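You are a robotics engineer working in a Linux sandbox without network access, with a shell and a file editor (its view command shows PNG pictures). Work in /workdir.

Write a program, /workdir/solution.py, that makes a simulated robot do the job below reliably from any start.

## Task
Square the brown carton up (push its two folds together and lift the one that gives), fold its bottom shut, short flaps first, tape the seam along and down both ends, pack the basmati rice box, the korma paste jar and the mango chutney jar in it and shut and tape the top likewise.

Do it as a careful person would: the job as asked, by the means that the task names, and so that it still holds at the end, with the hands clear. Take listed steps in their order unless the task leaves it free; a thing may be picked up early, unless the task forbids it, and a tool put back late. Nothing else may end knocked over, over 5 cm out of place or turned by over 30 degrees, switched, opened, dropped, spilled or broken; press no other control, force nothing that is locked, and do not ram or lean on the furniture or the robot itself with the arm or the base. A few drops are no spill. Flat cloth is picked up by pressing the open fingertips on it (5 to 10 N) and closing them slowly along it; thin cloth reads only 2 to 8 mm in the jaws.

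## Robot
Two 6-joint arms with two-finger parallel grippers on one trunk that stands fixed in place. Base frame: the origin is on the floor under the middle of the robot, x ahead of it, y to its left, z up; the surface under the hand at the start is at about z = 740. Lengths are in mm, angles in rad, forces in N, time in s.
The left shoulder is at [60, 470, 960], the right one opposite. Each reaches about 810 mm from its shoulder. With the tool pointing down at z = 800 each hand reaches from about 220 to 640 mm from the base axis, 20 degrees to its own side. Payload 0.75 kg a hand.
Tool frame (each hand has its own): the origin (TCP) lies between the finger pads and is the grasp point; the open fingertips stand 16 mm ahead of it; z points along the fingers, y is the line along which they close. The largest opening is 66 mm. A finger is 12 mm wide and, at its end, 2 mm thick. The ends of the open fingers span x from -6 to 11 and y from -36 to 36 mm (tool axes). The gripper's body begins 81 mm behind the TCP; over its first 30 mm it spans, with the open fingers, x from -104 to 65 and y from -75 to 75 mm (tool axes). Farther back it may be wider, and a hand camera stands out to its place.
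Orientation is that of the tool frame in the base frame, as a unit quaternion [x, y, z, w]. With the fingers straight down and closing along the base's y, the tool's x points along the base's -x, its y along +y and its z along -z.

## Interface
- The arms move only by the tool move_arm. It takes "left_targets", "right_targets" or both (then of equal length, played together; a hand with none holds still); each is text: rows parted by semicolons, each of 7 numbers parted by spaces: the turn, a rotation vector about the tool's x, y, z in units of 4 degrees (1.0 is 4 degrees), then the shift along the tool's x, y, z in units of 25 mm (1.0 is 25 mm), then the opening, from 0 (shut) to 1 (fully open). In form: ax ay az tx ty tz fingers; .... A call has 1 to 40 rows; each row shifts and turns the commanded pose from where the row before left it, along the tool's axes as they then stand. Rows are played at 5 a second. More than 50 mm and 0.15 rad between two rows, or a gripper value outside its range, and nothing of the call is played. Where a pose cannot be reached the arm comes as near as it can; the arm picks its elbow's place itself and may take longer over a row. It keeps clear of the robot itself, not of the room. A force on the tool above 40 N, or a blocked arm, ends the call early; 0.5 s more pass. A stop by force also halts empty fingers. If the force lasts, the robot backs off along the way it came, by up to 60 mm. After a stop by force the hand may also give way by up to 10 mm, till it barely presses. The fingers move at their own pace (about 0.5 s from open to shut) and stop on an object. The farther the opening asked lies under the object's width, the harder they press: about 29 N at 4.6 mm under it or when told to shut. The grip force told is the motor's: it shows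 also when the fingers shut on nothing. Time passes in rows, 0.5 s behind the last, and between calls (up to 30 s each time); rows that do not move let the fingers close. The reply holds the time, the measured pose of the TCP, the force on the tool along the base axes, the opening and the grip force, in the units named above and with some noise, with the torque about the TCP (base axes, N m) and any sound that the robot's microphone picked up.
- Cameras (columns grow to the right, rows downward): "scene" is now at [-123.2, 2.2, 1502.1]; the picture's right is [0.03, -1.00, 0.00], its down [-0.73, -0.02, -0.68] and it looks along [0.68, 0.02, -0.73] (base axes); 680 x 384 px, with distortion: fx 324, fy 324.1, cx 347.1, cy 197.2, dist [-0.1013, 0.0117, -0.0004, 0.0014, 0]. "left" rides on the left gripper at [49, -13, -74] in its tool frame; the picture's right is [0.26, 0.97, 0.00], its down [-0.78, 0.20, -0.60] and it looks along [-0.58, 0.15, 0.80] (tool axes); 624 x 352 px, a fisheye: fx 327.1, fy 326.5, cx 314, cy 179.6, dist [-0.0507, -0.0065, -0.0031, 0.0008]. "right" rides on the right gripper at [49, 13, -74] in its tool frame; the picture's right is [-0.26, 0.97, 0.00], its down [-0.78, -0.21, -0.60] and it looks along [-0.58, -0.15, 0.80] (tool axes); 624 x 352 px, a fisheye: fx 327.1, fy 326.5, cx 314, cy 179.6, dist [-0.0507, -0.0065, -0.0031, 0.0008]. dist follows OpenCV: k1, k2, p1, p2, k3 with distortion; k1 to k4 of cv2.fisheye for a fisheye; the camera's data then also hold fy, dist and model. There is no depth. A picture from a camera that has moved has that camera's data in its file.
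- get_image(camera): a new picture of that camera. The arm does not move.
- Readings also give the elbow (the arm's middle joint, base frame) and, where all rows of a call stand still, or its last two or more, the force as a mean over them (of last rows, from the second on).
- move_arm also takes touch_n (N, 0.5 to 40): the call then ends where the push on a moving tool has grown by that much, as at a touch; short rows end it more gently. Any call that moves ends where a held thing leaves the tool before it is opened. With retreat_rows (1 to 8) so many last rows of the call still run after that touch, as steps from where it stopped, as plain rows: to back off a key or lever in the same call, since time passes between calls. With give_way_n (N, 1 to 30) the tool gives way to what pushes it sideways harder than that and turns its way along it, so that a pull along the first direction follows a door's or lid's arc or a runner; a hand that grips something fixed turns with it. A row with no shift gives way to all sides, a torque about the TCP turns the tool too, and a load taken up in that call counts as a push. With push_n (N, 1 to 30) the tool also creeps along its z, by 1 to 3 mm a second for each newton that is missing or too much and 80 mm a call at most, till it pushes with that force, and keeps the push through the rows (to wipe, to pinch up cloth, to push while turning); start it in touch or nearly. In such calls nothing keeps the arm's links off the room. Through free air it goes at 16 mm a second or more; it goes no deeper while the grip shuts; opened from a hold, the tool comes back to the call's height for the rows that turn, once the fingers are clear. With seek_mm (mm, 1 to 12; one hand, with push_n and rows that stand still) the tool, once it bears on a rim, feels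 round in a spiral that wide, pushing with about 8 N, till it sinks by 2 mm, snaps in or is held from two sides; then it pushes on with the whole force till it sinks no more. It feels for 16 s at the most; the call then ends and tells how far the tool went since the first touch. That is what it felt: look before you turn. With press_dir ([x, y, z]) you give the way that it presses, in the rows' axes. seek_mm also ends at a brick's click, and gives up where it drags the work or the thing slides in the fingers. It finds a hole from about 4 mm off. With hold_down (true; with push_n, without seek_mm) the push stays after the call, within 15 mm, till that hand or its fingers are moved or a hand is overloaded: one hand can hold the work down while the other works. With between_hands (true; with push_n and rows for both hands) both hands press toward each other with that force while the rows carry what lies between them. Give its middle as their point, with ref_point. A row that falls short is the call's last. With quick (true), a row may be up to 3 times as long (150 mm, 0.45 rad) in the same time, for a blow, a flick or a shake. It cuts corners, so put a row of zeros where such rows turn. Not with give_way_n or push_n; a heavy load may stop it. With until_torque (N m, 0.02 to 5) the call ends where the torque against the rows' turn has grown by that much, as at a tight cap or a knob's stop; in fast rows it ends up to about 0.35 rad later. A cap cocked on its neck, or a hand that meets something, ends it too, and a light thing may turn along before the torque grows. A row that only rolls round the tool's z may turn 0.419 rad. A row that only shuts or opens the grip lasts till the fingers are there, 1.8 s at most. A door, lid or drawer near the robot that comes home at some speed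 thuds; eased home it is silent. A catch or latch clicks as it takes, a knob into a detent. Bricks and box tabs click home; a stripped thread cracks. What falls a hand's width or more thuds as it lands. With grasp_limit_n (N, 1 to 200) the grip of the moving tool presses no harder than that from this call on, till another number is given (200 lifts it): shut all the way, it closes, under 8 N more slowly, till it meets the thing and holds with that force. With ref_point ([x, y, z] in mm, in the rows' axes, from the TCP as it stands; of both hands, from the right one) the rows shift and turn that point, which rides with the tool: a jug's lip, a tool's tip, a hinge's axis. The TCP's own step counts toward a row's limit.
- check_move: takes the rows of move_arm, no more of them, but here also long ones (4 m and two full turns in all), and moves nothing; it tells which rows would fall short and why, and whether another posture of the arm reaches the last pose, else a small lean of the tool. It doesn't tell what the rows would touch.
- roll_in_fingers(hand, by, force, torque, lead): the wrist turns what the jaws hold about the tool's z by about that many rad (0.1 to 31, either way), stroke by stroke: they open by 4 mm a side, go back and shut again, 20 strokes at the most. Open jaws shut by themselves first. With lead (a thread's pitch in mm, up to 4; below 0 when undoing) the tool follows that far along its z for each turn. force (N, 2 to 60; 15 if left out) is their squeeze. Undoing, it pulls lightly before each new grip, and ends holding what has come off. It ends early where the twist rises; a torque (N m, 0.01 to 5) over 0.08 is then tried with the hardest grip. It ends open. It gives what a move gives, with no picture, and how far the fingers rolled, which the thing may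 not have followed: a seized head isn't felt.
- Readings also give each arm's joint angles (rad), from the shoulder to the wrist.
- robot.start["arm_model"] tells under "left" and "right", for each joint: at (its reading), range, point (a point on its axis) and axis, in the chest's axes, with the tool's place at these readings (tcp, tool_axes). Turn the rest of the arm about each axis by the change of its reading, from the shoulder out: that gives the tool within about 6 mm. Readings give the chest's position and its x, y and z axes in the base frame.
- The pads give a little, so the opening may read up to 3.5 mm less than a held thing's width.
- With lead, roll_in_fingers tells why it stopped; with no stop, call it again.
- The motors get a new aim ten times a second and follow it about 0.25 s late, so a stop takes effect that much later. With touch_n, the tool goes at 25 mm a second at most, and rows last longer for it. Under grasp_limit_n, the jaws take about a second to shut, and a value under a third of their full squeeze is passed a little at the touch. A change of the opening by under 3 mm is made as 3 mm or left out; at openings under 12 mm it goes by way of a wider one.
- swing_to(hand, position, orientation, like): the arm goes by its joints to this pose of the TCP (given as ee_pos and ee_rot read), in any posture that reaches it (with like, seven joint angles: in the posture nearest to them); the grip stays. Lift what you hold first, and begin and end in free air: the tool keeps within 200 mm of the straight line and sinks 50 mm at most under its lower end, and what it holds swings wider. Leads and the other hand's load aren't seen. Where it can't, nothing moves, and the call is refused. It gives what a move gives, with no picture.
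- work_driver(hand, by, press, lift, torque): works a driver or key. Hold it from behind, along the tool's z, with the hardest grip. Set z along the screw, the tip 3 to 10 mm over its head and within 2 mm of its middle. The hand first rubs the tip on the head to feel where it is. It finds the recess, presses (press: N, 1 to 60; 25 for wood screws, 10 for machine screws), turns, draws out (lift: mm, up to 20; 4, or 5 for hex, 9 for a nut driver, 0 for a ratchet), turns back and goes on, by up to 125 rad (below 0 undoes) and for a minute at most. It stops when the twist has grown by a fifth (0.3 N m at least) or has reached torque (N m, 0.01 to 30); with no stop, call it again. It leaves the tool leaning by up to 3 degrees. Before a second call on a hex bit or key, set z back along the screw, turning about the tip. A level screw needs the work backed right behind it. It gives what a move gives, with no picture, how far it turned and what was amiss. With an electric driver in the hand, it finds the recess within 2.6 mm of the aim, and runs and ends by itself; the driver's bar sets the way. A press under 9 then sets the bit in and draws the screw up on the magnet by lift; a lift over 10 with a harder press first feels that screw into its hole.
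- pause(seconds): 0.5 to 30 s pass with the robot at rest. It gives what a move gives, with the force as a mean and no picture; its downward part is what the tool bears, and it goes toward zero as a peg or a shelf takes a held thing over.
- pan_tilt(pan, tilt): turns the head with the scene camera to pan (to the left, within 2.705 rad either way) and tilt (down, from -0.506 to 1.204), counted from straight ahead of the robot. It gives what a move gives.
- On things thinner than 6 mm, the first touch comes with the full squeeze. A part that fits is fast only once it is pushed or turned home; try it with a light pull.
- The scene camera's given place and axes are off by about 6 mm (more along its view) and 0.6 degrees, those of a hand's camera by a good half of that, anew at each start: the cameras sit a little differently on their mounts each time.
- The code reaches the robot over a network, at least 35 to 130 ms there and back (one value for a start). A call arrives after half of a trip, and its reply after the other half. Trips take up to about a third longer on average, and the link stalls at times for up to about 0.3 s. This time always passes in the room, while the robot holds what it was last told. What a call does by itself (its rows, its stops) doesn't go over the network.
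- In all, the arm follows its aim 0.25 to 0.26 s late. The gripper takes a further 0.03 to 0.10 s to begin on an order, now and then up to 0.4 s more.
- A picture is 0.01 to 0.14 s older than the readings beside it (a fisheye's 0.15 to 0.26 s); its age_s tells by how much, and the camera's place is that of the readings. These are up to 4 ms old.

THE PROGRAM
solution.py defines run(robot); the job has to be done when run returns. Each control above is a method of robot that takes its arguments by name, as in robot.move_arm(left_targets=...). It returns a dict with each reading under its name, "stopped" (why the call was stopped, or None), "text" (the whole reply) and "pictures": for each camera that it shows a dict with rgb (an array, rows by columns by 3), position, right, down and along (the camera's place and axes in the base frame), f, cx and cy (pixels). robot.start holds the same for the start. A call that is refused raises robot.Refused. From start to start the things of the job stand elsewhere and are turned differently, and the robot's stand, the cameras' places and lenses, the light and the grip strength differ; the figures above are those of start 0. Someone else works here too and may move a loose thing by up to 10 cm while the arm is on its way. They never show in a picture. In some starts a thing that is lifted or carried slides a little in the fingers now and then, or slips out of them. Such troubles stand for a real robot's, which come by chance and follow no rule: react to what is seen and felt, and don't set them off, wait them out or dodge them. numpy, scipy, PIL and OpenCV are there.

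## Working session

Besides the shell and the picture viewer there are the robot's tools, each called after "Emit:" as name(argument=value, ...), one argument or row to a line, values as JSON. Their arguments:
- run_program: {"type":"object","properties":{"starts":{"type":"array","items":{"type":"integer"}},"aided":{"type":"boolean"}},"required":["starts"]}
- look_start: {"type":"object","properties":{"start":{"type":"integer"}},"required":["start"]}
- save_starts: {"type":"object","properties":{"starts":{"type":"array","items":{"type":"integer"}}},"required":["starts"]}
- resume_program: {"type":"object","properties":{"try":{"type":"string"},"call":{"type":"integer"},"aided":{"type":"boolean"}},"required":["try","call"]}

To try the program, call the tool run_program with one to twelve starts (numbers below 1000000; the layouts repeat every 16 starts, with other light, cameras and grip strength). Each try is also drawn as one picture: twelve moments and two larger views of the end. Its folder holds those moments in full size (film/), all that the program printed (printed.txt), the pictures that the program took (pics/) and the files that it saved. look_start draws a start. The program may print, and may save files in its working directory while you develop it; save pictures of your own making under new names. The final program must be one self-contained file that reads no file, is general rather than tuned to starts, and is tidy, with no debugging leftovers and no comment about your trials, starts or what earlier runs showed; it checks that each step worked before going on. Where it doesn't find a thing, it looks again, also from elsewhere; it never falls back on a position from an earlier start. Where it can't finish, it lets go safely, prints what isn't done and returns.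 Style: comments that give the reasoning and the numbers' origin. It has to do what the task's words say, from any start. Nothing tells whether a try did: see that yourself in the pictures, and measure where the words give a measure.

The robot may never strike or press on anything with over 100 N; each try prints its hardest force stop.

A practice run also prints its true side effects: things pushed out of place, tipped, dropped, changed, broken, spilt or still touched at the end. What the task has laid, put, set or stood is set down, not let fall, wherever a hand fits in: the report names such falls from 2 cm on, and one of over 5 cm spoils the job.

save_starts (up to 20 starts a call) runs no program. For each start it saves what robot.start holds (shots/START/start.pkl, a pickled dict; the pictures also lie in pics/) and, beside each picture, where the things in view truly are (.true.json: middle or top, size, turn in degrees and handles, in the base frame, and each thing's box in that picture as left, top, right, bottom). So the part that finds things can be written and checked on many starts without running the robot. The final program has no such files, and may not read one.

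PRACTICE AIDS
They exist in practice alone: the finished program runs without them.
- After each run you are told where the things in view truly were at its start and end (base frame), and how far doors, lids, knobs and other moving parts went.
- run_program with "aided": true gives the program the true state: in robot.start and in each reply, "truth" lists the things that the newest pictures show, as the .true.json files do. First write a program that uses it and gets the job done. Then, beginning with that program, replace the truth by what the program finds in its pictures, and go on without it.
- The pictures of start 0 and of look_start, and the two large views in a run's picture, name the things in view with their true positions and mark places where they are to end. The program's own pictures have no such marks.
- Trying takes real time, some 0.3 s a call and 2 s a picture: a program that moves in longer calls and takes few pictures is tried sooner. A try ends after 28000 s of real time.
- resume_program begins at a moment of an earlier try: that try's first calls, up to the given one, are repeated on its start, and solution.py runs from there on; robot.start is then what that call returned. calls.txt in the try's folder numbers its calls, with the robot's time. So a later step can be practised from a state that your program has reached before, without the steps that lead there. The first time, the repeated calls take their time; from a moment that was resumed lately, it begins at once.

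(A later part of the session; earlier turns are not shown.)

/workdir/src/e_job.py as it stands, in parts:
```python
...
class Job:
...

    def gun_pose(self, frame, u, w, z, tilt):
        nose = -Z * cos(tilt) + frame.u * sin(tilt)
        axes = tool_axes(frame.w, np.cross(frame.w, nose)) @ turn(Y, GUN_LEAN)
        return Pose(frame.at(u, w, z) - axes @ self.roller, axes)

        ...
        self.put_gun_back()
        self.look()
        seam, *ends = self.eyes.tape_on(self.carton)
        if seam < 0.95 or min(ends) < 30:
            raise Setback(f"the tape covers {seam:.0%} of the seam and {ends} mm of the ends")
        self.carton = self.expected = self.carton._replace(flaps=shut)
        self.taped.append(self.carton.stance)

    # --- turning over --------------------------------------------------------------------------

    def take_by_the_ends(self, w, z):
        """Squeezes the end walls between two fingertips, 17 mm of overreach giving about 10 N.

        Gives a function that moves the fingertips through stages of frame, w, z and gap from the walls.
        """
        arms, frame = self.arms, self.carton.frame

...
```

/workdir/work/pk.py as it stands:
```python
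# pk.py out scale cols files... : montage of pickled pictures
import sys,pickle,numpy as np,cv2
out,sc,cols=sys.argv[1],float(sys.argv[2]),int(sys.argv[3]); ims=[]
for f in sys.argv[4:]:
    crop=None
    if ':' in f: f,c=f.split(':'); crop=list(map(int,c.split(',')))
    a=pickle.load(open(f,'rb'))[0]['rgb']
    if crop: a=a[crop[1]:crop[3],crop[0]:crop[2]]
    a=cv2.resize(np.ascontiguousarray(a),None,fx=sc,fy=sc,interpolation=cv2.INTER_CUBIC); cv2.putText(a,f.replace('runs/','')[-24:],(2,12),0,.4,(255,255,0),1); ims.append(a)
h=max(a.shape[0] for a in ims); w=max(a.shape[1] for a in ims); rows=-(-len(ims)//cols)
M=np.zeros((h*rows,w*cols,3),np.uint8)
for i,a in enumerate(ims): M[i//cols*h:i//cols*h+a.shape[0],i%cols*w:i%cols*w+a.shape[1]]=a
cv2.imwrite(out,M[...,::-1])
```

```bash
cd /workdir && cat src/d3_carton.py src/d4_eyes.py; cat dev/over.py; cat st sl tl
```

```text
def panels(carton):
    """Corners of the four walls and the eight flaps, in the carton's frame as (u, w, z). Each starts with its hinge."""
    to_back, to_top, height = {LYING: (Z, Y, CARD + HALF_SHORT * sin(carton.shear)),
                               BOTTOM_UP: (Y, -Z, FLAP + HALF_WALL), ON_SIDE: (-Z, -Y, HALF_SHORT + CARD),
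                               UPRIGHT: (-Y, Z, HALF_WALL + CARD / 2)}[carton.stance]
    across = to_back * sin(carton.shear) - X * cos(carton.shear)
    to_left = X * sin(carton.shear) + to_back * cos(carton.shear)
    middle = (TABLE + height) * Z - (carton.stance == LYING) * HALF_SHORT * cos(carton.shear) * X
    sides = [(s * HALF_LONG * X, s * to_left, HALF_SHORT * across, HALF_WALL - SHORT_DROP) for s in (1, -1)]
    sides += [(s * HALF_SHORT * across, s * to_back, HALF_LONG * X, HALF_WALL) for s in (-1, 1)]

    def panel(start, half, length):
        return [start - half, start + half, start + half + length, start - half + length]

    walls = [panel(middle + at + CARD * out - HALF_WALL * to_top, half + CARD * unit(half) * sin(carton.shear),
                   2 * HALF_WALL * to_top) for at, out, half, _ in sides]
    flaps = [panel(middle + at + CARD * (1 - abs(sin(angle)) / 2) * out + end * hinge * to_top, half,
                   FLAP * (end * to_top * cos(angle) - out * sin(angle)))
             for (at, out, half, hinge), end, angle in zip(sides * 2, [-1] * 4 + [1] * 4, carton.flaps)]
    return np.array(walls + flaps)


def outline(carton, eye, step=12):
    """Points on the carton's edges that the eye sees, in its frame, with their tangents and weights."""
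    quads = panels(carton)
    lines = [(wall[i], wall[(i + 1) % 4], 1) for wall in quads[:2] for i in (1, 3)]
    for k, (flap, angle) in enumerate(zip(quads[4:], carton.flaps)):
        # A crease that is hardly bent hardly shows, and tape hides the edges of a shut long flap.
        lines.append((*quads[k % 4].reshape(2, 2, 3)[k // 4], np.clip(abs(angle) / 25, 0.1, 1)))
        if k % 4 < 2 or angle < 88:
            lines += [(flap[i], flap[(i + 1) % 4], 1) for i in (1, 2, 3)]
    rows = []
    for a, b, weight in lines:
        count = round(norm(b - a) / step)
        t = (np.arange(count)[:, None] + 0.5) / count
        rows.append(np.hstack([a + t * (b - a), np.tile([*unit(b - a), weight], (count, 1))]))
    rows = np.vstack(rows)
    # A point is hidden if its line of sight passes through a panel, which is tested in the panel's own axes.
    own = np.stack([quads[:, 1] - quads[:, 0], quads[:, 3] - quads[:, 0]], 1)
    sizes = np.linalg.norm(own, axis=-1)
    own = own / sizes[..., None]
    own = np.concatenate([own, np.cross(own[:, :1], own[:, 1:])], 1)
    start = np.einsum("kij,nkj->nki", own, rows[:, None, :3] - quads[:, 0])
    sight = carton.frame.local(eye) - rows[:, :3]
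    sight = np.einsum("kij,nj->nki", own, sight / np.linalg.norm(sight, axis=1, keepdims=True))
    way = -start[..., 2] / (sight[..., 2] + 1e-9)
    hit = (start + way[..., None] * sight)[..., :2]
    rows = rows[~((way > 4) & (hit > 2).all(-1) & (hit < sizes - 2).all(-1)).any(1)]
    return rows[:, :3], rows[:, 3:6], rows[:, 6]


def match(edges, carton, places, field, step=12):
    """How well the carton fits the picture at each of some places."""
    points, tangents, weights = outline(carton, edges.view.eye, step)
    return edges.support(placed(points, places), turned(tangents, places), field) @ weights * step


def around(frame, mm, degrees, counts):
    return lattice((*frame.c[:2], frame.psi, 0), (mm, mm, degrees, 0), (counts[0], *counts, 0))


def refined(edges, carton, shears):
    """The best fit near a rough one, by ever finer grids; gives its score, too."""
    for mm, field in ((10, edges.coarse), (5, edges.fine), (2.5, edges.fine), (1.2, edges.fine)):
        options = []
        for shear in {np.clip(carton.shear + mm * k, *shears) for k in (-0.4, -0.2, 0, 0.2, 0.4)}:
            places = around(carton.frame, mm, 0.35 * mm, (2, 2))
            scores = match(edges, carton._replace(shear=shear), places, field)
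            options.append((scores.max(), shear, places[scores.argmax()]))
        score, shear, (x, y, psi, _) = max(options, key=lambda option: option[0])
        carton = carton._replace(frame=Frame((x, y), psi), shear=shear)
    return score, carton


def fit_flaps(edges, carton, ranges):
    """Turns each flap within its range to where the picture fits best; a flap that doesn't show stays as expected."""
    place = around(carton.frame, 0, 0, (0, 0))
    for k, (least, most) in ranges.items():
        angles = np.arange(least, most + 1, 4)
        options = [carton._replace(flaps=(*carton.flaps[:k], angle, *carton.flaps[k + 1:])) for angle in angles]
        scores = [match(edges, option, place, edges.fine, 8)[0] for option in options]
        carton = options[np.argmax(scores - np.minimum(abs(angles - carton.flaps[k]) / 2, 20))]
    return carton


def search(edges, guess, mm, degrees, shears):
    """The best fit within so many mm and degrees of the guess, its shear within a range; gives its score, too."""
    places = around(guess.frame, mm, degrees, (int(np.ceil(mm / 9)), int(np.ceil(degrees / 4))))
    found = []
    for shear in np.linspace(*shears, 1 + int(np.ptp(shears) / 5)):
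        scores = match(edges, guess._replace(shear=shear), places, edges.coarse, 20)
        found += [(scores[i], shear, places[i]) for i in np.argsort(-scores)[:20]]
    starts = []
    for _, shear, (x, y, psi, _) in sorted(found, key=lambda option: -option[0]):
        frame = Frame((x, y), psi)
        if len(starts) < 4 and not any(frame.near(other.frame, 15, 6) and abs(shear - other.shear) < 8 for other in starts):
            starts.append(guess._replace(frame=frame, shear=shear))
    return max((refined(edges, start, shears) for start in starts), key=lambda option: option[0])


def located(edges, guess, mm, degrees):
    """The carton near the guess, or within so many mm and degrees of it if it clearly fits better there."""
    if max(guess.flaps[:2]) > 50:
        shears = 90, 90
    elif guess.shear < 5:
        shears = 2, 2
    else:
        shears = max(2, guess.shear - 20), guess.shear + 20
    score, carton = search(edges, guess, 27, 8, shears)
    if mm:
        _, far = search(edges, guess, mm, degrees, shears if degrees > 30 else (carton.shear,) * 2)
        far_score, far = refined(edges, far, shears)
        if far_score > 1.1 * score + 15:
            return far_score, far
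    return score, carton


def tape_down(view, carton, end):
    """How far the tape runs down an end wall (1: left, -1: right), as a strip more vivid than the card beside it."""
    w, depth = np.meshgrid(np.arange(-60, 61, 2), np.arange(14, 70, 2))
    wall = carton.frame.at(end * (HALF_LONG + CARD), w[..., None], HINGE[carton.stance] - depth[..., None])
    vivid = view.sample(tints(view), wall).sum(-1)
    taped = (vivid > np.percentile(vivid, 30, axis=1, keepdims=True) + 0.13).sum(1) >= 15
    return 12 + 2 * int(np.cumprod(taped).sum()) if taped[0] else 0


def tape_along(view, carton):
    """The share of the seam that has tape on both its sides."""
    u, w = np.meshgrid(np.linspace(-100, 100, 41), (-4, 4), indexing="ij")
    seam = carton.frame.at(u[..., None], w[..., None], HINGE[carton.stance] + 2)
    return (view.sample(coloured(tints(view), ORANGE), seam).min(-1) > 0.4).mean()


class Eyes:
    """Takes the pictures and finds the things of the job in them."""

    def __init__(self, arms):
        self.arms, self.mend = arms, np.eye(3)

    def view(self, camera="scene", scale=1):
        picture = self.arms.call("get_image", camera=camera)["pictures"][camera]
        return View(picture, self.mend if camera == "scene" else np.eye(3), scale)

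    def calibrate(self):
        """The head's camera is off by some 15 mm at the table. Fingertips shown to it, 120 mm up, take that out."""
        arms, shown = self.arms, []
        arms.call("pan_tilt", pan=-0.04, tilt=0.88)
        for tips in (((340, 70, 870), (340, -190, 870)), ((430, 190, 860), (450, -400, 860))):
            poses = {h: fingers_at(h, vec(*tip), SIDE[h] * Y, 20, SIDE[h] * 90) for h, tip in zip(HANDS, tips)}
            arms.swing({h: pose.shifted(60 * Z) for h, pose in poses.items()})
            arms.glide(poses, rest=2)
            view = self.view()
            shown += [(view, arms.measured(hand)) for hand in HANDS]
        for hand in HANDS:
            arms.put_at(hand, HOME[hand])
        empty = self.view()
        pairs = [pair for pair in (fingertip_in(view, empty, pose) for view, pose in shown) if pair]
        if pairs:
            self.mend = camera_mend(empty, pairs)

    def find(self, what, hand, detect, least, view=None):
        """Tries the head's camera, then the hand's own from four places, its picture shrunk to the head's scale."""
        score, found = detect(view or self.view())
        if score >= least:
            return found
        for x, y in ((300, 470), (420, 330), (300, 240), (360, 60)):
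            self.arms.swing({hand: within_reach(hand, Pose(vec(x, y * SIDE[hand], 1060), DOWN, 1))})
            score, found = detect(self.view(hand, 0.5))
            if score >= least:
                self.arms.put_at(hand, HOME[hand])
                return found
        raise Setback(f"the {what} is nowhere to be seen")

    def carton(self, expected, before, lost):
        """The carton after a step, which may have left it as before; with lost, it may be anywhere near."""
        ranges = {k: (int(min(pair)) - 16, min(int(max(pair)) + 16, 108 if k % 4 < 2 else 92))
                  for k, pair in enumerate(zip(expected.flaps, before.flaps)) if np.ptp(pair) > 15}

        def detect(view):
            edges, reach = Edges(view), (170, 44) if lost else (110, 16)
            score, carton = located(edges, expected, *reach)
            if before is not expected:
                other_score, other = located(edges, before, *reach)
                if other_score > 1.1 * score:
                    score, carton = other_score, other
            return score, fit_flaps(edges, carton, dict(reversed(ranges.items())))

        # The score is in mm of edge, each worth about 0.3: even the shut carton has more than 350.
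        return self.find("carton", "right", detect, 270)

    def carton_by_hands(self, guess, mm=0):
        """The carton while the hands hide part of it."""
        return located(Edges(self.view()), guess, mm, 12)[1]

    def goods(self, names):
        view = self.view()
        return {name: self.find(name, "left", rice_in if name == RICE else lambda v: jar_in(v, name), 0.5, view)
                for name in names}

    def good_under_hand(self, name, good):
        score, seen = top_in(self.view("left"), name, good)
        if score < (0.55 if name == RICE else 0.8):
            raise Setback(f"the {name} is not under the hand")
        return seen

    def room(self, name, good):
        return room_in(self.view(), name, good)

    def gun(self):
        return self.find("tape gun", "right", gun_in, 0.5)

    def gun_under_hand(self, gun):
        score, seen = handle_in(self.view("right"), gun)
        if score < 0.7:
            raise Setback("the tape gun is not under the hand")
        return seen

    def roller(self, guess, doubt, plane=None):
        """The roller in the right tool's axes. A plane in which it must lie settles its distance from the camera."""
        view, hand = self.view(), self.arms.measured("right")
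        lying, expected = hand.axes @ turn(Y, -GUN_LEAN), hand.p + hand.axes @ guess
        if plane:
            expected = view.onto(expected, *plane)
        score, seen = roller_in(view, lying[:, (1, 0, 2)] * (-1, 1, -1), expected, doubt)
        if score < 0.5:
            seen = expected
        return hand.axes.T @ ((view.onto(seen, *plane) if plane else seen) - hand.p)

    def tape_on(self, carton):
        """The share of the seam under tape, and its lengths down both ends; the right hand looks behind the carton."""
        view = self.view()
        behind = Pose(carton.frame.at(-205, -15, HINGE[carton.stance] + 60), turn(Z, carton.frame.psi + 90) @ DOWN, 1)
        self.arms.swing({"right": within_reach("right", behind)})
        far = tape_down(self.view("right"), carton, -1)
        self.arms.put_at("right", HOME["right"])
        return tape_along(view, carton), tape_down(view, carton, 1), far

# ---------------- development overlay ----------------
import os, pickle, sys, traceback, time
np.set_printoptions(precision=1, suppress=True, linewidth=220)
TRUTH = {}; FRESH = set(); N = [0]
def _short(n): return n.replace('brown carton ', '')
_call = Arms.call
def call(self, control, **k):
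    N[0] += 1
    try: r = _call(self, control, **k)
    except Setback:
        N[0] -= 1; raise
    if control in ('get_image', 'move_arm') and r.get('truth'): FRESH.clear()
    for t in r.get('truth', []):
        TRUTH[_short(t['name'])] = t
        if control in ('get_image', 'move_arm'): FRESH.add(_short(t['name']))
    for l in r['text'].split('\n'):
        if not l.startswith(('time', 'left_', 'right_', 'chest', 'head pan', 'taken', 'stops so far', 'left joints allow', 'right joints allow', 'heard: rip')) or 'snap' in l or 'thud' in l: print(f'    >>[{N[0]}]', l[:250])
    if control == 'get_image':
        c = k['camera']; os.makedirs('p', exist_ok=True); p = r['pictures'][c]
        pickle.dump((p, r.get('truth'), {a: v for a, v in self.reply.items() if a not in ('pictures', 'truth')}, dict(NOTE)), open(f'p/{N[0]:03d}{c[0]}.pkl', 'wb'))
    elif VERBOSE[0] and control in ('move_arm', 'swing_to'):
        hs = [h for h in HANDS if h + '_targets' in k or k.get('hand') == h]
        print(f'  [{N[0]}]', *[f'{h[0]} {self.measured(h).p.round().astype(int)} e{(self.measured(h).p - self.aim[h].p).round().astype(int)} F{self.force(h).round().astype(int)} w{self.width(h)} |' for h in hs], (gun_brief(self, r) if JOB[0].gun_rest else brief()) if control == 'move_arm' else '')
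        if VERBOSE[0] > 1:
            NOTE.clear(); NOTE['what'] = 'film'; self.call('get_image', camera='scene')
            if JOB[0].gun_rest: print('        ', gun_brief(self, r))
            for c in ('right', 'left')[:VERBOSE[0] - 2]: self.call('get_image', camera=c)
    return r
Arms.call = call
VERBOSE = [0]; NOTE = {}
WALLS = ('left', 'right', 'front', 'back')
def angles(all=False):
    return ' '.join(''.join(w[0] for w in k.split()) + f"={TRUTH[k]['now']:.0f}" for k in sorted(FRESH) if 'now' in TRUTH[k] and 1.5 < abs(TRUTH[k]['now']) and (k == "left wall" or not 88 < TRUTH[k]["now"] < 92) and k not in ('back wall', 'right wall'))
def gun_brief(a, r):
    j = JOB[0]; f = j.carton.frame; top = vec(0, 0, HINGE.get(j.carton.stance, 0) + 2); m = a.measured('right')
    return f'est {(j.roller_at(f) - top).round().astype(int)}' + (f' true {(f.local(true_roller(TRUTH, m.axes)) - top).round().astype(int)}' if 'red tape gun' in FRESH else '') + (' RIP' if 'rip' in r['text'].replace('grip', '') else '')
def brief():
    try: c = true_carton(TRUTH, FRESH, JOB[0].carton)
    except Exception: c = None
    return (f"({c.frame.c[0]:.0f},{c.frame.c[1]:.0f}) {wrap(c.frame.psi):.0f} t{NOTE['tilt']:.0f} " if c else '') + angles()
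def true_carton(T, fresh, guess=None):
    sh = next((f(T[k]['now']) for k, f in (('left wall', lambda a: a), ('right wall', lambda a: a), ('back wall', lambda a: 180 - a)) if k in fresh and 'now' in T[k]), T['left wall']['now'] if 'left wall' in T else guess.shear if guess else 90)
    d = vec(-sin(sh), -cos(sh), 0)
    mid = {'front': -76.75 * d, 'back': 76.75 * d, 'left': 111.75 * Y, 'right': -111.75 * Y}
    if sh < 60:
        o = -75 * d; n = vec(-cos(sh), sin(sh), 0); e = 3.5 * X
        mid = {'front': o, 'back': -o - e, 'left': 110 * Y - e, 'right': -110 * Y}
    A, B = [], []
    for s in WALLS:
        k = 'brown carton' if s == 'front' else s + ' wall'
        if k in fresh: A.append(mid[s]); B.append(T[k]['centre'])
        for end, z in (('bottom', -1), ('top', 1)):
            k = f'{s} {end} flap'
            if k in fresh: A.append(mid[s] + z * Z * (51 if s in ('front', 'back') else 47)); B.append(T[k]['pivot'])
    if 'brown carton' in fresh and 'inside' in fresh:
        C = vec(*T['brown carton']['centre']); y = heading(T['brown carton']['yaw']); y = y * np.sign(y @ (guess.frame.u if guess else Y))
        A += [mid['front'] + vec(-76.5, 0, -45), mid['front'] + 100 * Y]; B += [T['inside']['top'], C + 100 * y]
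    if len(A) < 3: return None
    A, B = np.array(A), np.array(B, float); R = Rotation.align_vectors(B - B.mean(0), A - A.mean(0))[0].as_matrix(); c = B.mean(0) - R @ A.mean(0)
    st = max(((LYING, -R[2, 0]), (ON_SIDE, R[2, 0]), (UPRIGHT, R[2, 2]), (BOTTOM_UP, -R[2, 2]), ('end', abs(R[2, 1]))), key=lambda x: x[1])
    if st[0] == LYING: c = c + R @ mid['front']
    flaps = tuple(T[k]['now'] if k in T else (guess.flaps[i] if guess else 0) for i, k in enumerate(f'{s} {e} flap' for e in ('bottom', 'top') for s in WALLS))
    out = Carton(st[0], Frame(c, bearing(R[:, 1]) - 90), sh, flaps); NOTE['tilt'] = np.degrees(np.arccos(min(1, st[1]))); NOTE['z'] = c[2]
    return out
def tell(c): return f'{c.stance} {c.frame.c[:2]} psi {wrap(c.frame.psi):.1f} sh {c.shear:.0f} flaps {np.round(c.flaps).astype(int)}'
TNAME = {RICE: 'basmati rice box', KORMA: 'korma paste jar', MANGO: 'mango chutney jar'}
def true_gun(T):
    g = T['red tape gun']; return Frame(g['centre'], g['yaw'])
def true_roller(T, axes):
    g = T['red tape gun']; C = vec(*g['centre']); e = unit(C - g['handles'][0]); up = -(axes @ turn(Y, -GUN_LEAN))[:, 2]
    gz = unit(up - e * (e @ up)); gx = turn(gz, -10.36) @ e
    return C + 138 * gx - 55 * np.cross(gz, gx)
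def after(cls, name, report, what=None):
    old = getattr(cls, name)
    def new(s, *a, **k):
        NOTE.clear(); NOTE.update(what=what or name, args=plain(a)); t = time.process_time()
        r = old(s, *a, **k)
        try: print(f'   [{N[0]}] {name} {time.process_time() - t:.1f}s:', report(r, *a, **k))
        except Exception as x: print(f'   [{N[0]}] {name}: (no report: {x!r})')
        return r
    new.__name__ = name; setattr(cls, name, new)
def plain(o):
    if type(o).__name__ in ('Pose', 'Carton', 'Good'): return {'_t': type(o).__name__, 'a': plain(tuple(o))}
    if isinstance(o, Frame): return {'_t': 'Frame', 'a': (o.c, o.psi)}
    if type(o) in (list, tuple): return type(o)(map(plain, o))
    if type(o) is dict: return {k: plain(v) for k, v in o.items()}
    return o
def r_carton(c, guess, *a):
    t = true_carton(TRUTH, FRESH, guess) if TRUTH else None
    if t is None: return tell(c)
    pickle.dump((t.stance, t.frame.c, t.frame.psi, t.shear, t.flaps, NOTE['tilt'], NOTE['z']), open(f'p/{N[0]:03d}.true', 'wb'))
    d = t.frame.local(c.frame.c)[:2]; dpsi = wrap(c.frame.psi - t.frame.psi); bad = norm(d) > 12 or abs(dpsi) > 4 or abs(c.shear - t.shear) > 8 or c.stance != t.stance
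    return f"{tell(c)} | err {d} {dpsi:.1f} true {t.stance if t.stance != c.stance else ''} sh {t.shear:.0f} {np.round(t.flaps).astype(int)} tilt {NOTE['tilt']:.0f}" + (' EYE-OFF' if bad else '')
def r_good(n, g):
    t = TRUTH.get(TNAME[n]); return f'{n[0]} {g.p} {g.yaw:.0f}' + (f" err {(g.p - t['centre'])[:2]} {wrap(g.yaw - t['yaw'], 180) if n == RICE else 0:.0f} z {t['centre'][2]:.0f} tilt {t.get('tilt')}" if t else '')
def r_gun(g, *a):
    t = true_gun(TRUTH) if 'red tape gun' in TRUTH else None
    return f'{g.c[:2]} {g.psi:.0f}' + (f' err {(g.c - t.c)[:2]} {wrap(g.psi - t.psi):.0f}' if t else '')
def r_roller(r, guess, *a):
    m = JOB[0].arms.measured('right'); G = turn(Y, GUN_LEAN); f = JOB[0].carton.frame
    return f'{G @ r} guess {G @ guess} at {f.local(m.p + m.axes @ r)}' + (f' true {f.local(true_roller(TRUTH, m.axes))}' if 'red tape gun' in FRESH else '')
after(Eyes, 'calibrate', lambda r: np.degrees(Rotation.from_matrix(JOB[0].eyes.mend).as_rotvec()).round(2).tolist(), 'calib')
after(Eyes, 'carton', r_carton); after(Eyes, 'carton_by_hands', r_carton)
after(Eyes, 'goods', lambda r, names: ' | '.join(r_good(n, g) for n, g in r.items()))
after(Eyes, 'good_under_hand', lambda r, n, g: r_good(n, r), 'good'); after(Eyes, 'room', lambda *a: '')
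after(Eyes, 'gun', r_gun); after(Eyes, 'gun_under_hand', r_gun, 'gun hover'); after(Eyes, 'roller', r_roller); after(Eyes, 'tape_on', lambda r, c: r)
_find = Eyes.find
def find(s, what, hand, detect, least, view=None):
    def told(v):
        r = detect(v); print(f'      {what} score {r[0]:.2f}' + (' LOW' if r[0] < least else '')); return r
    return _find(s, what, hand, told, least, view)
Eyes.find = find
import warnings; warnings.simplefilter("ignore")
JOB = []
def save(job):
    os.makedirs('state', exist_ok=True); a = job.arms
    pickle.dump(plain(dict(job={k: v for k, v in vars(job).items() if k not in ('arms', 'eyes')}, aim=a.aim, mend=job.eyes.mend, i=STEP[0], T=TRUTH,
                           reply={k: v for k, v in a.reply.items() if k != 'pictures'})), open(f'state/{N[0]}.pkl', 'wb')); STEP[1] = N[0]
STEP = [0, 0]
class Enough(Exception): pass
_to_do, _count, _back = Job.to_do, Job.count, Job.stand_back
def to_do(s): save(s); print(f'-- @{N[0]}'); return _to_do(s)
def count(s, name):
    if name != 'setback':
        STEP[0] += 1
        if name == STOP or STEP[0] > LAST: raise Enough
        VERBOSE[0] = LOUD.get(name, 1); print(f'== {STEP[0]} {name} @{STEP[1]} t={s.arms.reply["time"]:.0f} real {time.time() - T0:.0f}')
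    elif s.tries[name] >= PATIENCE: raise GiveUp('patience')
    return _count(s, name)
def where(): return ' < '.join(f'{f.name}:{f.lineno}' for f in traceback.extract_tb(sys.exc_info()[2])[::-1] if f.name not in ('new', 'call', 'go_on', 'work', 'run', 'find'))
def stand_back(s):
    print(f'!! [{N[0]}] {sys.exc_info()[1]} :: {where()}')
    NOTE.clear(); NOTE['what'] = 'film'; s.arms.call('get_image', camera='scene'); _back(s)
Job.to_do, Job.count, Job.stand_back = to_do, count, stand_back
def revive(o):
    if isinstance(o, dict): return globals()[o['_t']](*map(revive, o['a'])) if '_t' in o else {k: revive(v) for k, v in o.items()}
    if type(o) in (list, tuple): return type(o)(map(revive, o))
    return o
def run(robot):
    old = sys.stdout; sys.stdout = open('log.txt', 'w', buffering=1)
    job = Job(robot); JOB.append(job)
    try:
        if RESUME:
            st = revive(pickle.load(open(f'/workdir/runs/{RESUME[0]}/state/{RESUME[1]}.pkl', 'rb')))
            vars(job).update(st['job']); job.arms.aim = st['aim']; job.eyes.mend = st['mend']; STEP[0] = st['i']; TRUTH.update(st['T']); N[0] = RESUME[1]; job.arms.reply = st['reply']
            job.tries = Counter(job.tries); job.tries['setback'] = 0; job.go_on(lost=True)
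        else: job.work()
        print('== done @', N[0], f'real {time.time() - T0:.0f}')
    except Enough: print('== enough @', N[0])
    except Exception as x:
        print(f'!! END [{N[0]}] {x!r} :: {where()}')
        try: NOTE['what'] = 'film'; job.arms.call('get_image', camera='scene')
        except Exception: pass
    sys.stdout = old
T0 = time.time()
#!/bin/bash
# st [run] : steps and failures of each start
n=${1:-$(ls /workdir/runs | sort | tail -1 | cut -c1-3)}
for d in $(ls -d /workdir/runs/${n}_* | sort -V); do echo "## $(basename $d) $(grep '^== ' $d/log.txt | awk '{printf "%s ", substr($2,1,1)~/[0-9]/ ? $2 ":" $3 : $2}' | sed 's/fold_//g; s/_bottom/_b/g; s/make_room/room/g')"; grep "thud\|^!!\|LOW$2" $d/log.txt | cut -c1-${W:-190}; done
#!/bin/bash
# sl start step [laststep] [run]: log of these steps
n=${4:-$(ls /workdir/runs | sort | tail -1 | cut -c1-3)}
awk -v a=$2 -v b=${3:-$2} '/^== [0-9]/{f=($2>=a&&$2<=b)} f' /workdir/runs/${n}_start$1/log.txt | grep -v '^  File\|^Trace\|^ *$\|^    [a-z]' | sed 's/\[ \+/[/g; s/  \+/ /g; s/ lw=90//; s/ t0//; s/ w0.0//g' | cut -c1-${W:-165}
#!/bin/bash
# tl run_start [first last]: the taping, line by line
grep -v score runs/$1/log.txt | sed 's/\[ \+/[/g; s/  \+/ /g' | awk '/^ \[[0-9]*\] r .*est/{if(l)print l; l=$0; next} /^ est/{sub(/\| est.*/,"",l); print l "|" $0; l=""; next} /roller|>>|!!|tape_on|under|^==/{if(l)print l; l=""; print}' | sed -n "${2:-1},${3:-200}p" | cut -c1-${W:-150}
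```

```bash
cd /workdir && ls runs/115_start35 runs/111_start35; ls runs/115_start35/p | wc -l; du -sh runs; df -h . | tail -1; ./tl 115_start35
```

```text
runs/111_start35:
calls.txt
film.png
log.txt
p
printed.txt
solution.py
state

runs/115_start35:
calls.txt
film.png
log.txt
p
printed.txt
solution.py
state
69
2.5G	runs
/dev/vda        252G  4.0G   78G   5% /
== 7 tape @119 t=224 real 5
 [154] gun_under_hand 0.3s: [477.4 -478.7] 7 err [23.4 -7.7] -3
 [163] r [429 -500 950] e[-6 2 -18] F[2 1 -10] w21.9 | est [-477 -248 11] true [-465 -240 14]
 [165] r [548 -251 1071] e[1 -4 -16] F[-14 -2 -8] w21.9 | est [-176 -47 6] true [-180 -55 -5]
 [167] r [569 -218 1034] e[-2 -4 -17] F[-14 -3 -6] w21.9 | est [-169 -10 -26] true [-172 -20 -38]
 [169] roller 0.2s: [182.4 34.3 1.3] guess [176. 42. 12.] at [-173.3 -21. 884.6] true [-172.5 -20.5 881.2]
 [170] r [576 -196 1059] e[0 -3 -17] F[-17 -4 -7] w21.9 | est [-166 4 -10] true [-165 5 -12]
 [172] roller 0.2s: [180. 38.2 1.8] guess [182.4 34.3 1.3] at [-163.6 4.2 913.1] true [-164.9 5.5 906.9]
 [173] r [575 -198 1053] e[1 -2 -18] F[7 2 1] w21.9 | est [-165 0 -11] true [-167 4 -18]
 [175] roller 0.2s: [180.5 38.8 0.7] guess [180. 38.2 1.8] at [-164. -0.8 907.4] true [-166.9 4. 901. ]
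 [176] r [566 -193 997] e[1 -4 -29] F[16 4 -4] w21.9 | est [-152 -3 -66] true [-152 -2 -72]
 [178] roller 0.1s: [186.9 37.3 1.2] guess [180.5 38.8 0.7] at [-150.3 -3.1 846.6] true [-152.5 -1.9 847.1]
 [179] r [568 -191 1015] e[1 -4 -28] F[-2 0 -9] w21.9 | est [-151 1 -55] true [-153 3 -54]
 [181] r [540 -172 1014] e[3 -4 -29] F[17 4 -3] w21.9 | est [-118 0 -56] true [-121 3 -57]
 [183] r [533 -173 1015] e[-5 -4 -28] F[18 2 -4] w21.9 | est [-115 -2 -57] true [-120 2 -58]
 [185] roller 0.1s: [191.3 26.8 4.5] guess [186.9 37.3 1.2] at [-123. 1. 853.3] true [-120.1 0.5 860.6]
 [186] r [516 -163 1048] e[-10 6 -3] F[10 0 -9] w23.1 | est [-107 1 -36] true [-121 0 -38] RIP
 [188] r [505 -162 1076] e[-4 -2 -1] F[9 -3 -11] w23.3 | est [-103 -3 -11] true [-118 -3 -12] RIP
 [190] r [481 -130 1110] e[-18 25 7] F[-3 -1 -10] w21.9 | est [-54 7 31] true [-51 7 38] RIP
 [192] r [446 -105 1130] e[-15 26 5] F[13 8 -1] w21.9 | est [-55 8 29] true [-48 11 42]
 [194] r [446 -106 1109] e[-15 25 -10] F[12 8 0] w21.9 | est [-56 7 7] true [-50 11 19]
 [196] roller 0.2s: [185.3 32.7 6.5] guess [191.3 26.8 4.5] at [-51.5 8.9 933. ] true [-49.9 11. 937.9]
 [197] r [478 -138 1103] e[-8 2 2] F[-7 -3 0] w22.2 | est [-91 8 10] true [-83 8 17] RIP
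 [199] r [444 -122 1096] e[8 -3 1] F[10 6 6] w23.1 | est [-56 1 3] true [-37 -3 16] RIP
 [201] r [383 -83 1095] e[-1 1 6] F[10 7 3] w23.1 | est [15 0 1] true [34 0 17] RIP
| est [17 0 1] true [37 -1 17]
| est [17 0 1] true [37 -1 17]
| est [18 -1 0] true [36 -1 16]
 [210] r [292 -29 1101] e[-1 -3 7] F[1 -2 2] w22.6 | est [11 0 -2] true [37 -6 13]
 [212] roller 0.2s: [167.8 32.8 18. ] guess [185.3 32.7 6.5] at [18.1 11.5 933. ] true [37.4 -6.2 932.5]
 [213] r [276 -24 1099] e[4 -1 6] F[1 -1 3] w21.9 | est [32 6 12] true [43 -9 14]
 [215] r [210 16 1024] e[6 -6 -21] F[0 -5 4] w23.0 | est [19 5 -10] true [22 -13 8]
 [217] roller 0.2s: [139.5 21.8 7.8] guess [167.8 32.8 18. ] at [37.6 -4.7 933. ] true [22.4 -12.6 927.2]
 [218] r [202 29 1018] e[7 -2 2] F[2 -9 3] w23.5 | est [49 1 10] true [31 -8 9] RIP
 [220] r [149 64 1006] e[-1 1 -4] F[4 -11 4] w25.5 | est [112 3 -1] true [87 -10 10]
 [222] r [138 73 1000] e[2 0 10] F[4 -11 7] w25.9 | est [125 4 -5] true [99 -10 10]
 [224] r [138 69 987] e[2 -4 8] F[-5 11 9] w27.4 | est [119 4 -13] true [92 -5 8]
 >>[226] stopped in row 7 (right hand): the arm was blocked; the commanded pose is now the measured one
 [226] r [144 65 975] e[-1 1 13] F[0 0 0] w27.4 | est [107 6 -17] true [82 2 8]
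!! END [227] GiveUp('patience') :: count:1929
```

```bash
cd /workdir && python3 - <<'E'
import re
s=open('bak/src110/e_job.py').read()
i=s.index('    def gun_pose'); j=s.index('    # --- turning over')
print(s[i:j])
E
```

```text
    def gun_pose(self, frame, u, w, z, tilt):
        nose = -Z * cos(tilt) + frame.u * sin(tilt)
        axes = tool_axes(frame.w, np.cross(frame.w, nose)) @ turn(Y, GUN_LEAN)
        return Pose(frame.at(u, w, z) - axes @ self.roller, axes)

    def roller_at(self, frame):
        pose = self.arms.measured("right")
        return frame.local(pose.p + pose.axes @ self.roller)

    def roll(self, frame, u=0, w=0, z=0, tilt=0, push=None, step=5, rest=0):
        """Shifts the roller and tilts the gun about it; with push (a force), pressing all the way."""
        aim = self.arms.aim["right"]
        axes = turn(frame.w, tilt) @ aim.axes
        goal = Pose(aim.p + (aim.axes - axes) @ self.roller + u * frame.u + w * frame.w + z * Z, axes)
        options = {} if push is None else dict(push_n=norm(push), press_dir=(aim.axes.T @ unit(push)).tolist())
        self.arms.glide({"right": goal}, step=step, spin=3, rest=rest, **options)
        if push is not None:
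            self.arms.aim["right"] = self.arms.aim["right"]._replace(p=self.arms.measured("right").p + 8 * unit(push))

    def place_roller(self, frame, u, z):
        for _ in range(2):
            self.roller = self.eyes.roller(self.roller)
            miss = vec(u, 0, z) - self.roller_at(frame)
            if norm(miss) < 3:
                break
            self.roll(frame, *miss, step=8, rest=1)

    def press_on(self, tip, outward, lean):
        arms = self.arms
        hover = fingers_at("left", tip, outward, lean, 0, grip=1)
        arms.glide({"left": hover}, step=12, spin=5, rest=1)
        arms.settle({"left": hover.p})

    def tape(self):
        self.slide_home()
        arms, frame = self.arms, self.carton.frame
        top = HINGE[self.carton.stance] + 2
        shut = (90,) * 8 if self.carton.stance == UPRIGHT else (90, 90, 90, 90, 0, 0, 0, 0)

        seam = fingers_at("left", frame.at(72, 0, top + 75), frame.u, 30, 0, grip=1)
        arms.come({"left": seam}, top + 100)
        arms.settle({"left": seam.p})
        arms.shift({"left": -82 * Z}, step=8, rest=1)
        arms.grip({"left": 0.66})
        frame = self.look(flaps=shut)

        self.take_gun()
        arms.swing({"right": self.gun_pose(frame, -175, -40, top + 20, 22)}, step=25, spin=6)
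        arms.glide({"right": self.gun_pose(frame, -170, 0, top - 10, 25)}, step=12, rest=1)
        self.place_roller(frame, -165, top - 10)
        self.place_roller(frame, -150, top - 52)
        self.roll(frame, u=-88 - self.roller_at(frame)[0], rest=1)
        for _ in range(6):
            u, w, z = self.roller_at(frame)
            if z > top + 8:
                break
            self.roll(frame, w=-0.5 * w, z=min(30, top + 14 - z), step=4)
        self.roll(frame, tilt=-15)
        self.roll(frame, z=-10, push=-4 * Z, step=3)

        def along(*stops):
            for stop in stops:
                u, w, _ = self.roller_at(frame)
                self.roll(frame, u=stop - u, w=-0.7 * w, push=-3.5 * Z, step=6)

        along(-104, -45, 15)
        arms.shift({"left": 45 * Z}, step=12)
        self.press_on(frame.at(45, 52, top + 35), frame.w, 45)
        arms.shift({"left": -42 * Z}, step=8, rest=1)
        frame = self.look()
        self.roller = self.eyes.roller(self.roller)
        along(65, 112)

        self.roll(frame, z=25, rest=1)
        self.roll(frame, u=15, tilt=-35)
        self.roll(frame, tilt=-32, rest=1)
        self.place_roller(frame, 140, top - 7)
        self.roll(frame, u=-12, push=-6 * frame.u, step=3, rest=3)
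        for _ in range(4):
            self.roll(frame, z=-15, push=-6 * frame.u, step=3)
        self.roll(frame, u=30, rest=1)
        arms.heard = ""
        for _ in range(4):
            aim = arms.aim["right"]
            arms.glide({"right": Pose(aim.p + 25 * Z, turn(frame.w, 10) @ aim.axes)}, spin=3, rest=1)
        arms.put_at("right", arms.measured("right"))
        arms.glide({"right": [self.gun_pose(frame, 170, 0, top + 70, -10), self.gun_pose(frame, 60, -150, top + 80, 0)]},
                   step=18)
        arms.leave(["left"], top + 100)
        self.put_gun_back()
        self.look()
        self.eyes.tape_on(self.carton)
```

```bash
cd /workdir && ls runs/115_start35/p | tr '\n' ' '; python3 work/pk.py work/a.png 2 3 $(for n in 182 189 191 202 211 216 221 225 227; do echo runs/115_start35/p/${n}s.pkl:230,110,490,330; done)
```

```text
120.true 120s.pkl 122s.pkl 124s.pkl 125.true 125s.pkl 127s.pkl 129s.pkl 131s.pkl 133s.pkl 135s.pkl 137s.pkl 138.true 138s.pkl 139s.pkl 141s.pkl 143s.pkl 144.true 144s.pkl 146s.pkl 148s.pkl 149.true 149s.pkl 151s.pkl 153s.pkl 154r.pkl 156s.pkl 158s.pkl 160s.pkl 162s.pkl 164s.pkl 166s.pkl 168s.pkl 169s.pkl 171s.pkl 172s.pkl 174s.pkl 175s.pkl 177s.pkl 178s.pkl 180s.pkl 182s.pkl 184s.pkl 185s.pkl 187s.pkl 189s.pkl 191s.pkl 193s.pkl 195s.pkl 196s.pkl 198s.pkl 200s.pkl 202s.pkl 204s.pkl 206s.pkl 208s.pkl 209.true 209s.pkl 211s.pkl 212s.pkl 214s.pkl 216s.pkl 217s.pkl 219s.pkl 221s.pkl 223s.pkl 225s.pkl 227s.pkl 228s.pkl 
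```

View /workdir/work/a.png

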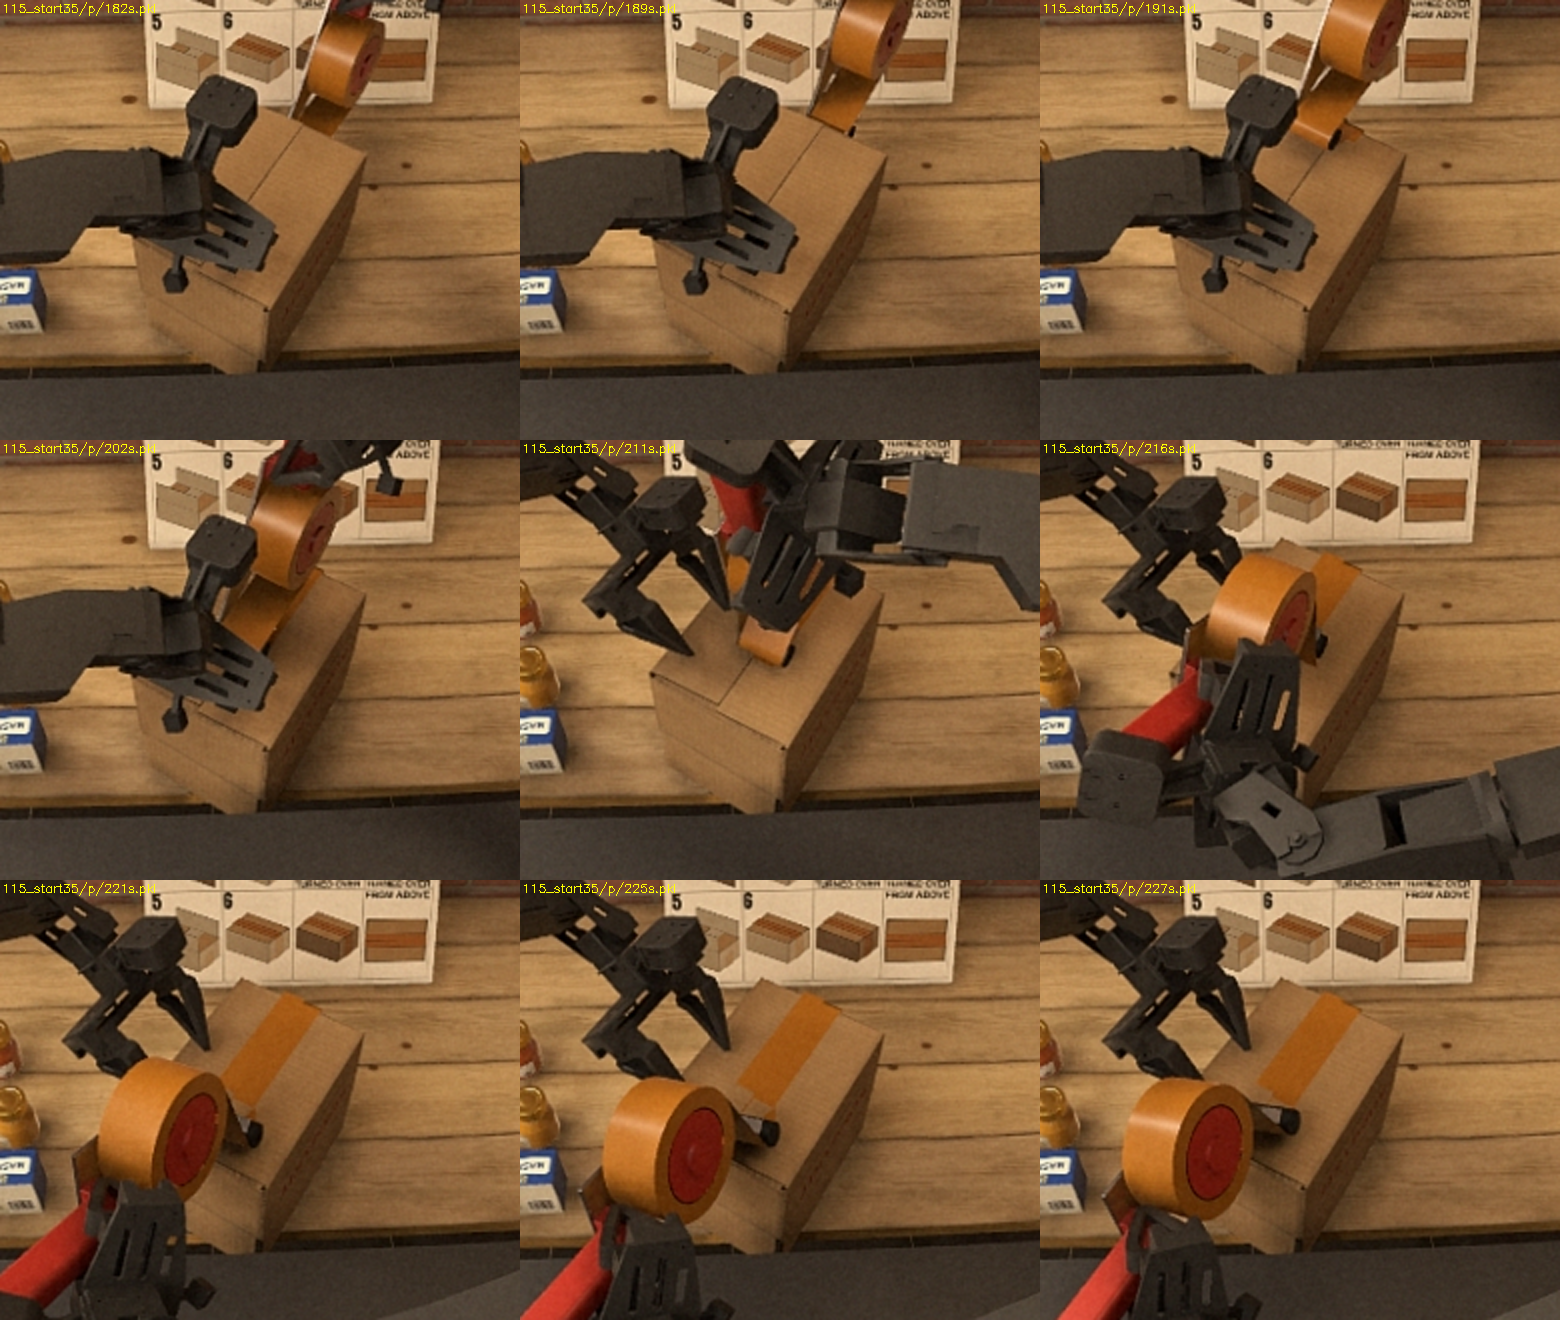

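```bash
cd /workdir && python3 work/pk.py work/a.png 5 2 runs/115_start35/p/139s.pkl:440,140,600,260 runs/115_start35/p/166s.pkl:340,70,500,190 runs/115_start35/p/168s.pkl:340,70,500,190 runs/115_start35/p/164s.pkl:440,60,600,180; ls work | head -80; ls bak dev vis
```

```text
a.png
b.png
cm.py
crop.py
dry.py
dry2.py
ed.py
ks.py
lay.py
lay2.py
m.png
m2.png
m3.png
mont.py
pk.py
sheet.py
t.py
u.py
bak:
over_old.py
src108
src110

dev:
e.py
geo.py
lib.py
lib0.py
over.py
steps.py
x1.py
x_film.py
x_open.py

vis:
ev.py
lib.py
t1.py
t2.py
t3.py
t4.py
t5.py
t6.py
t7.py
t8.py
t9.py
```

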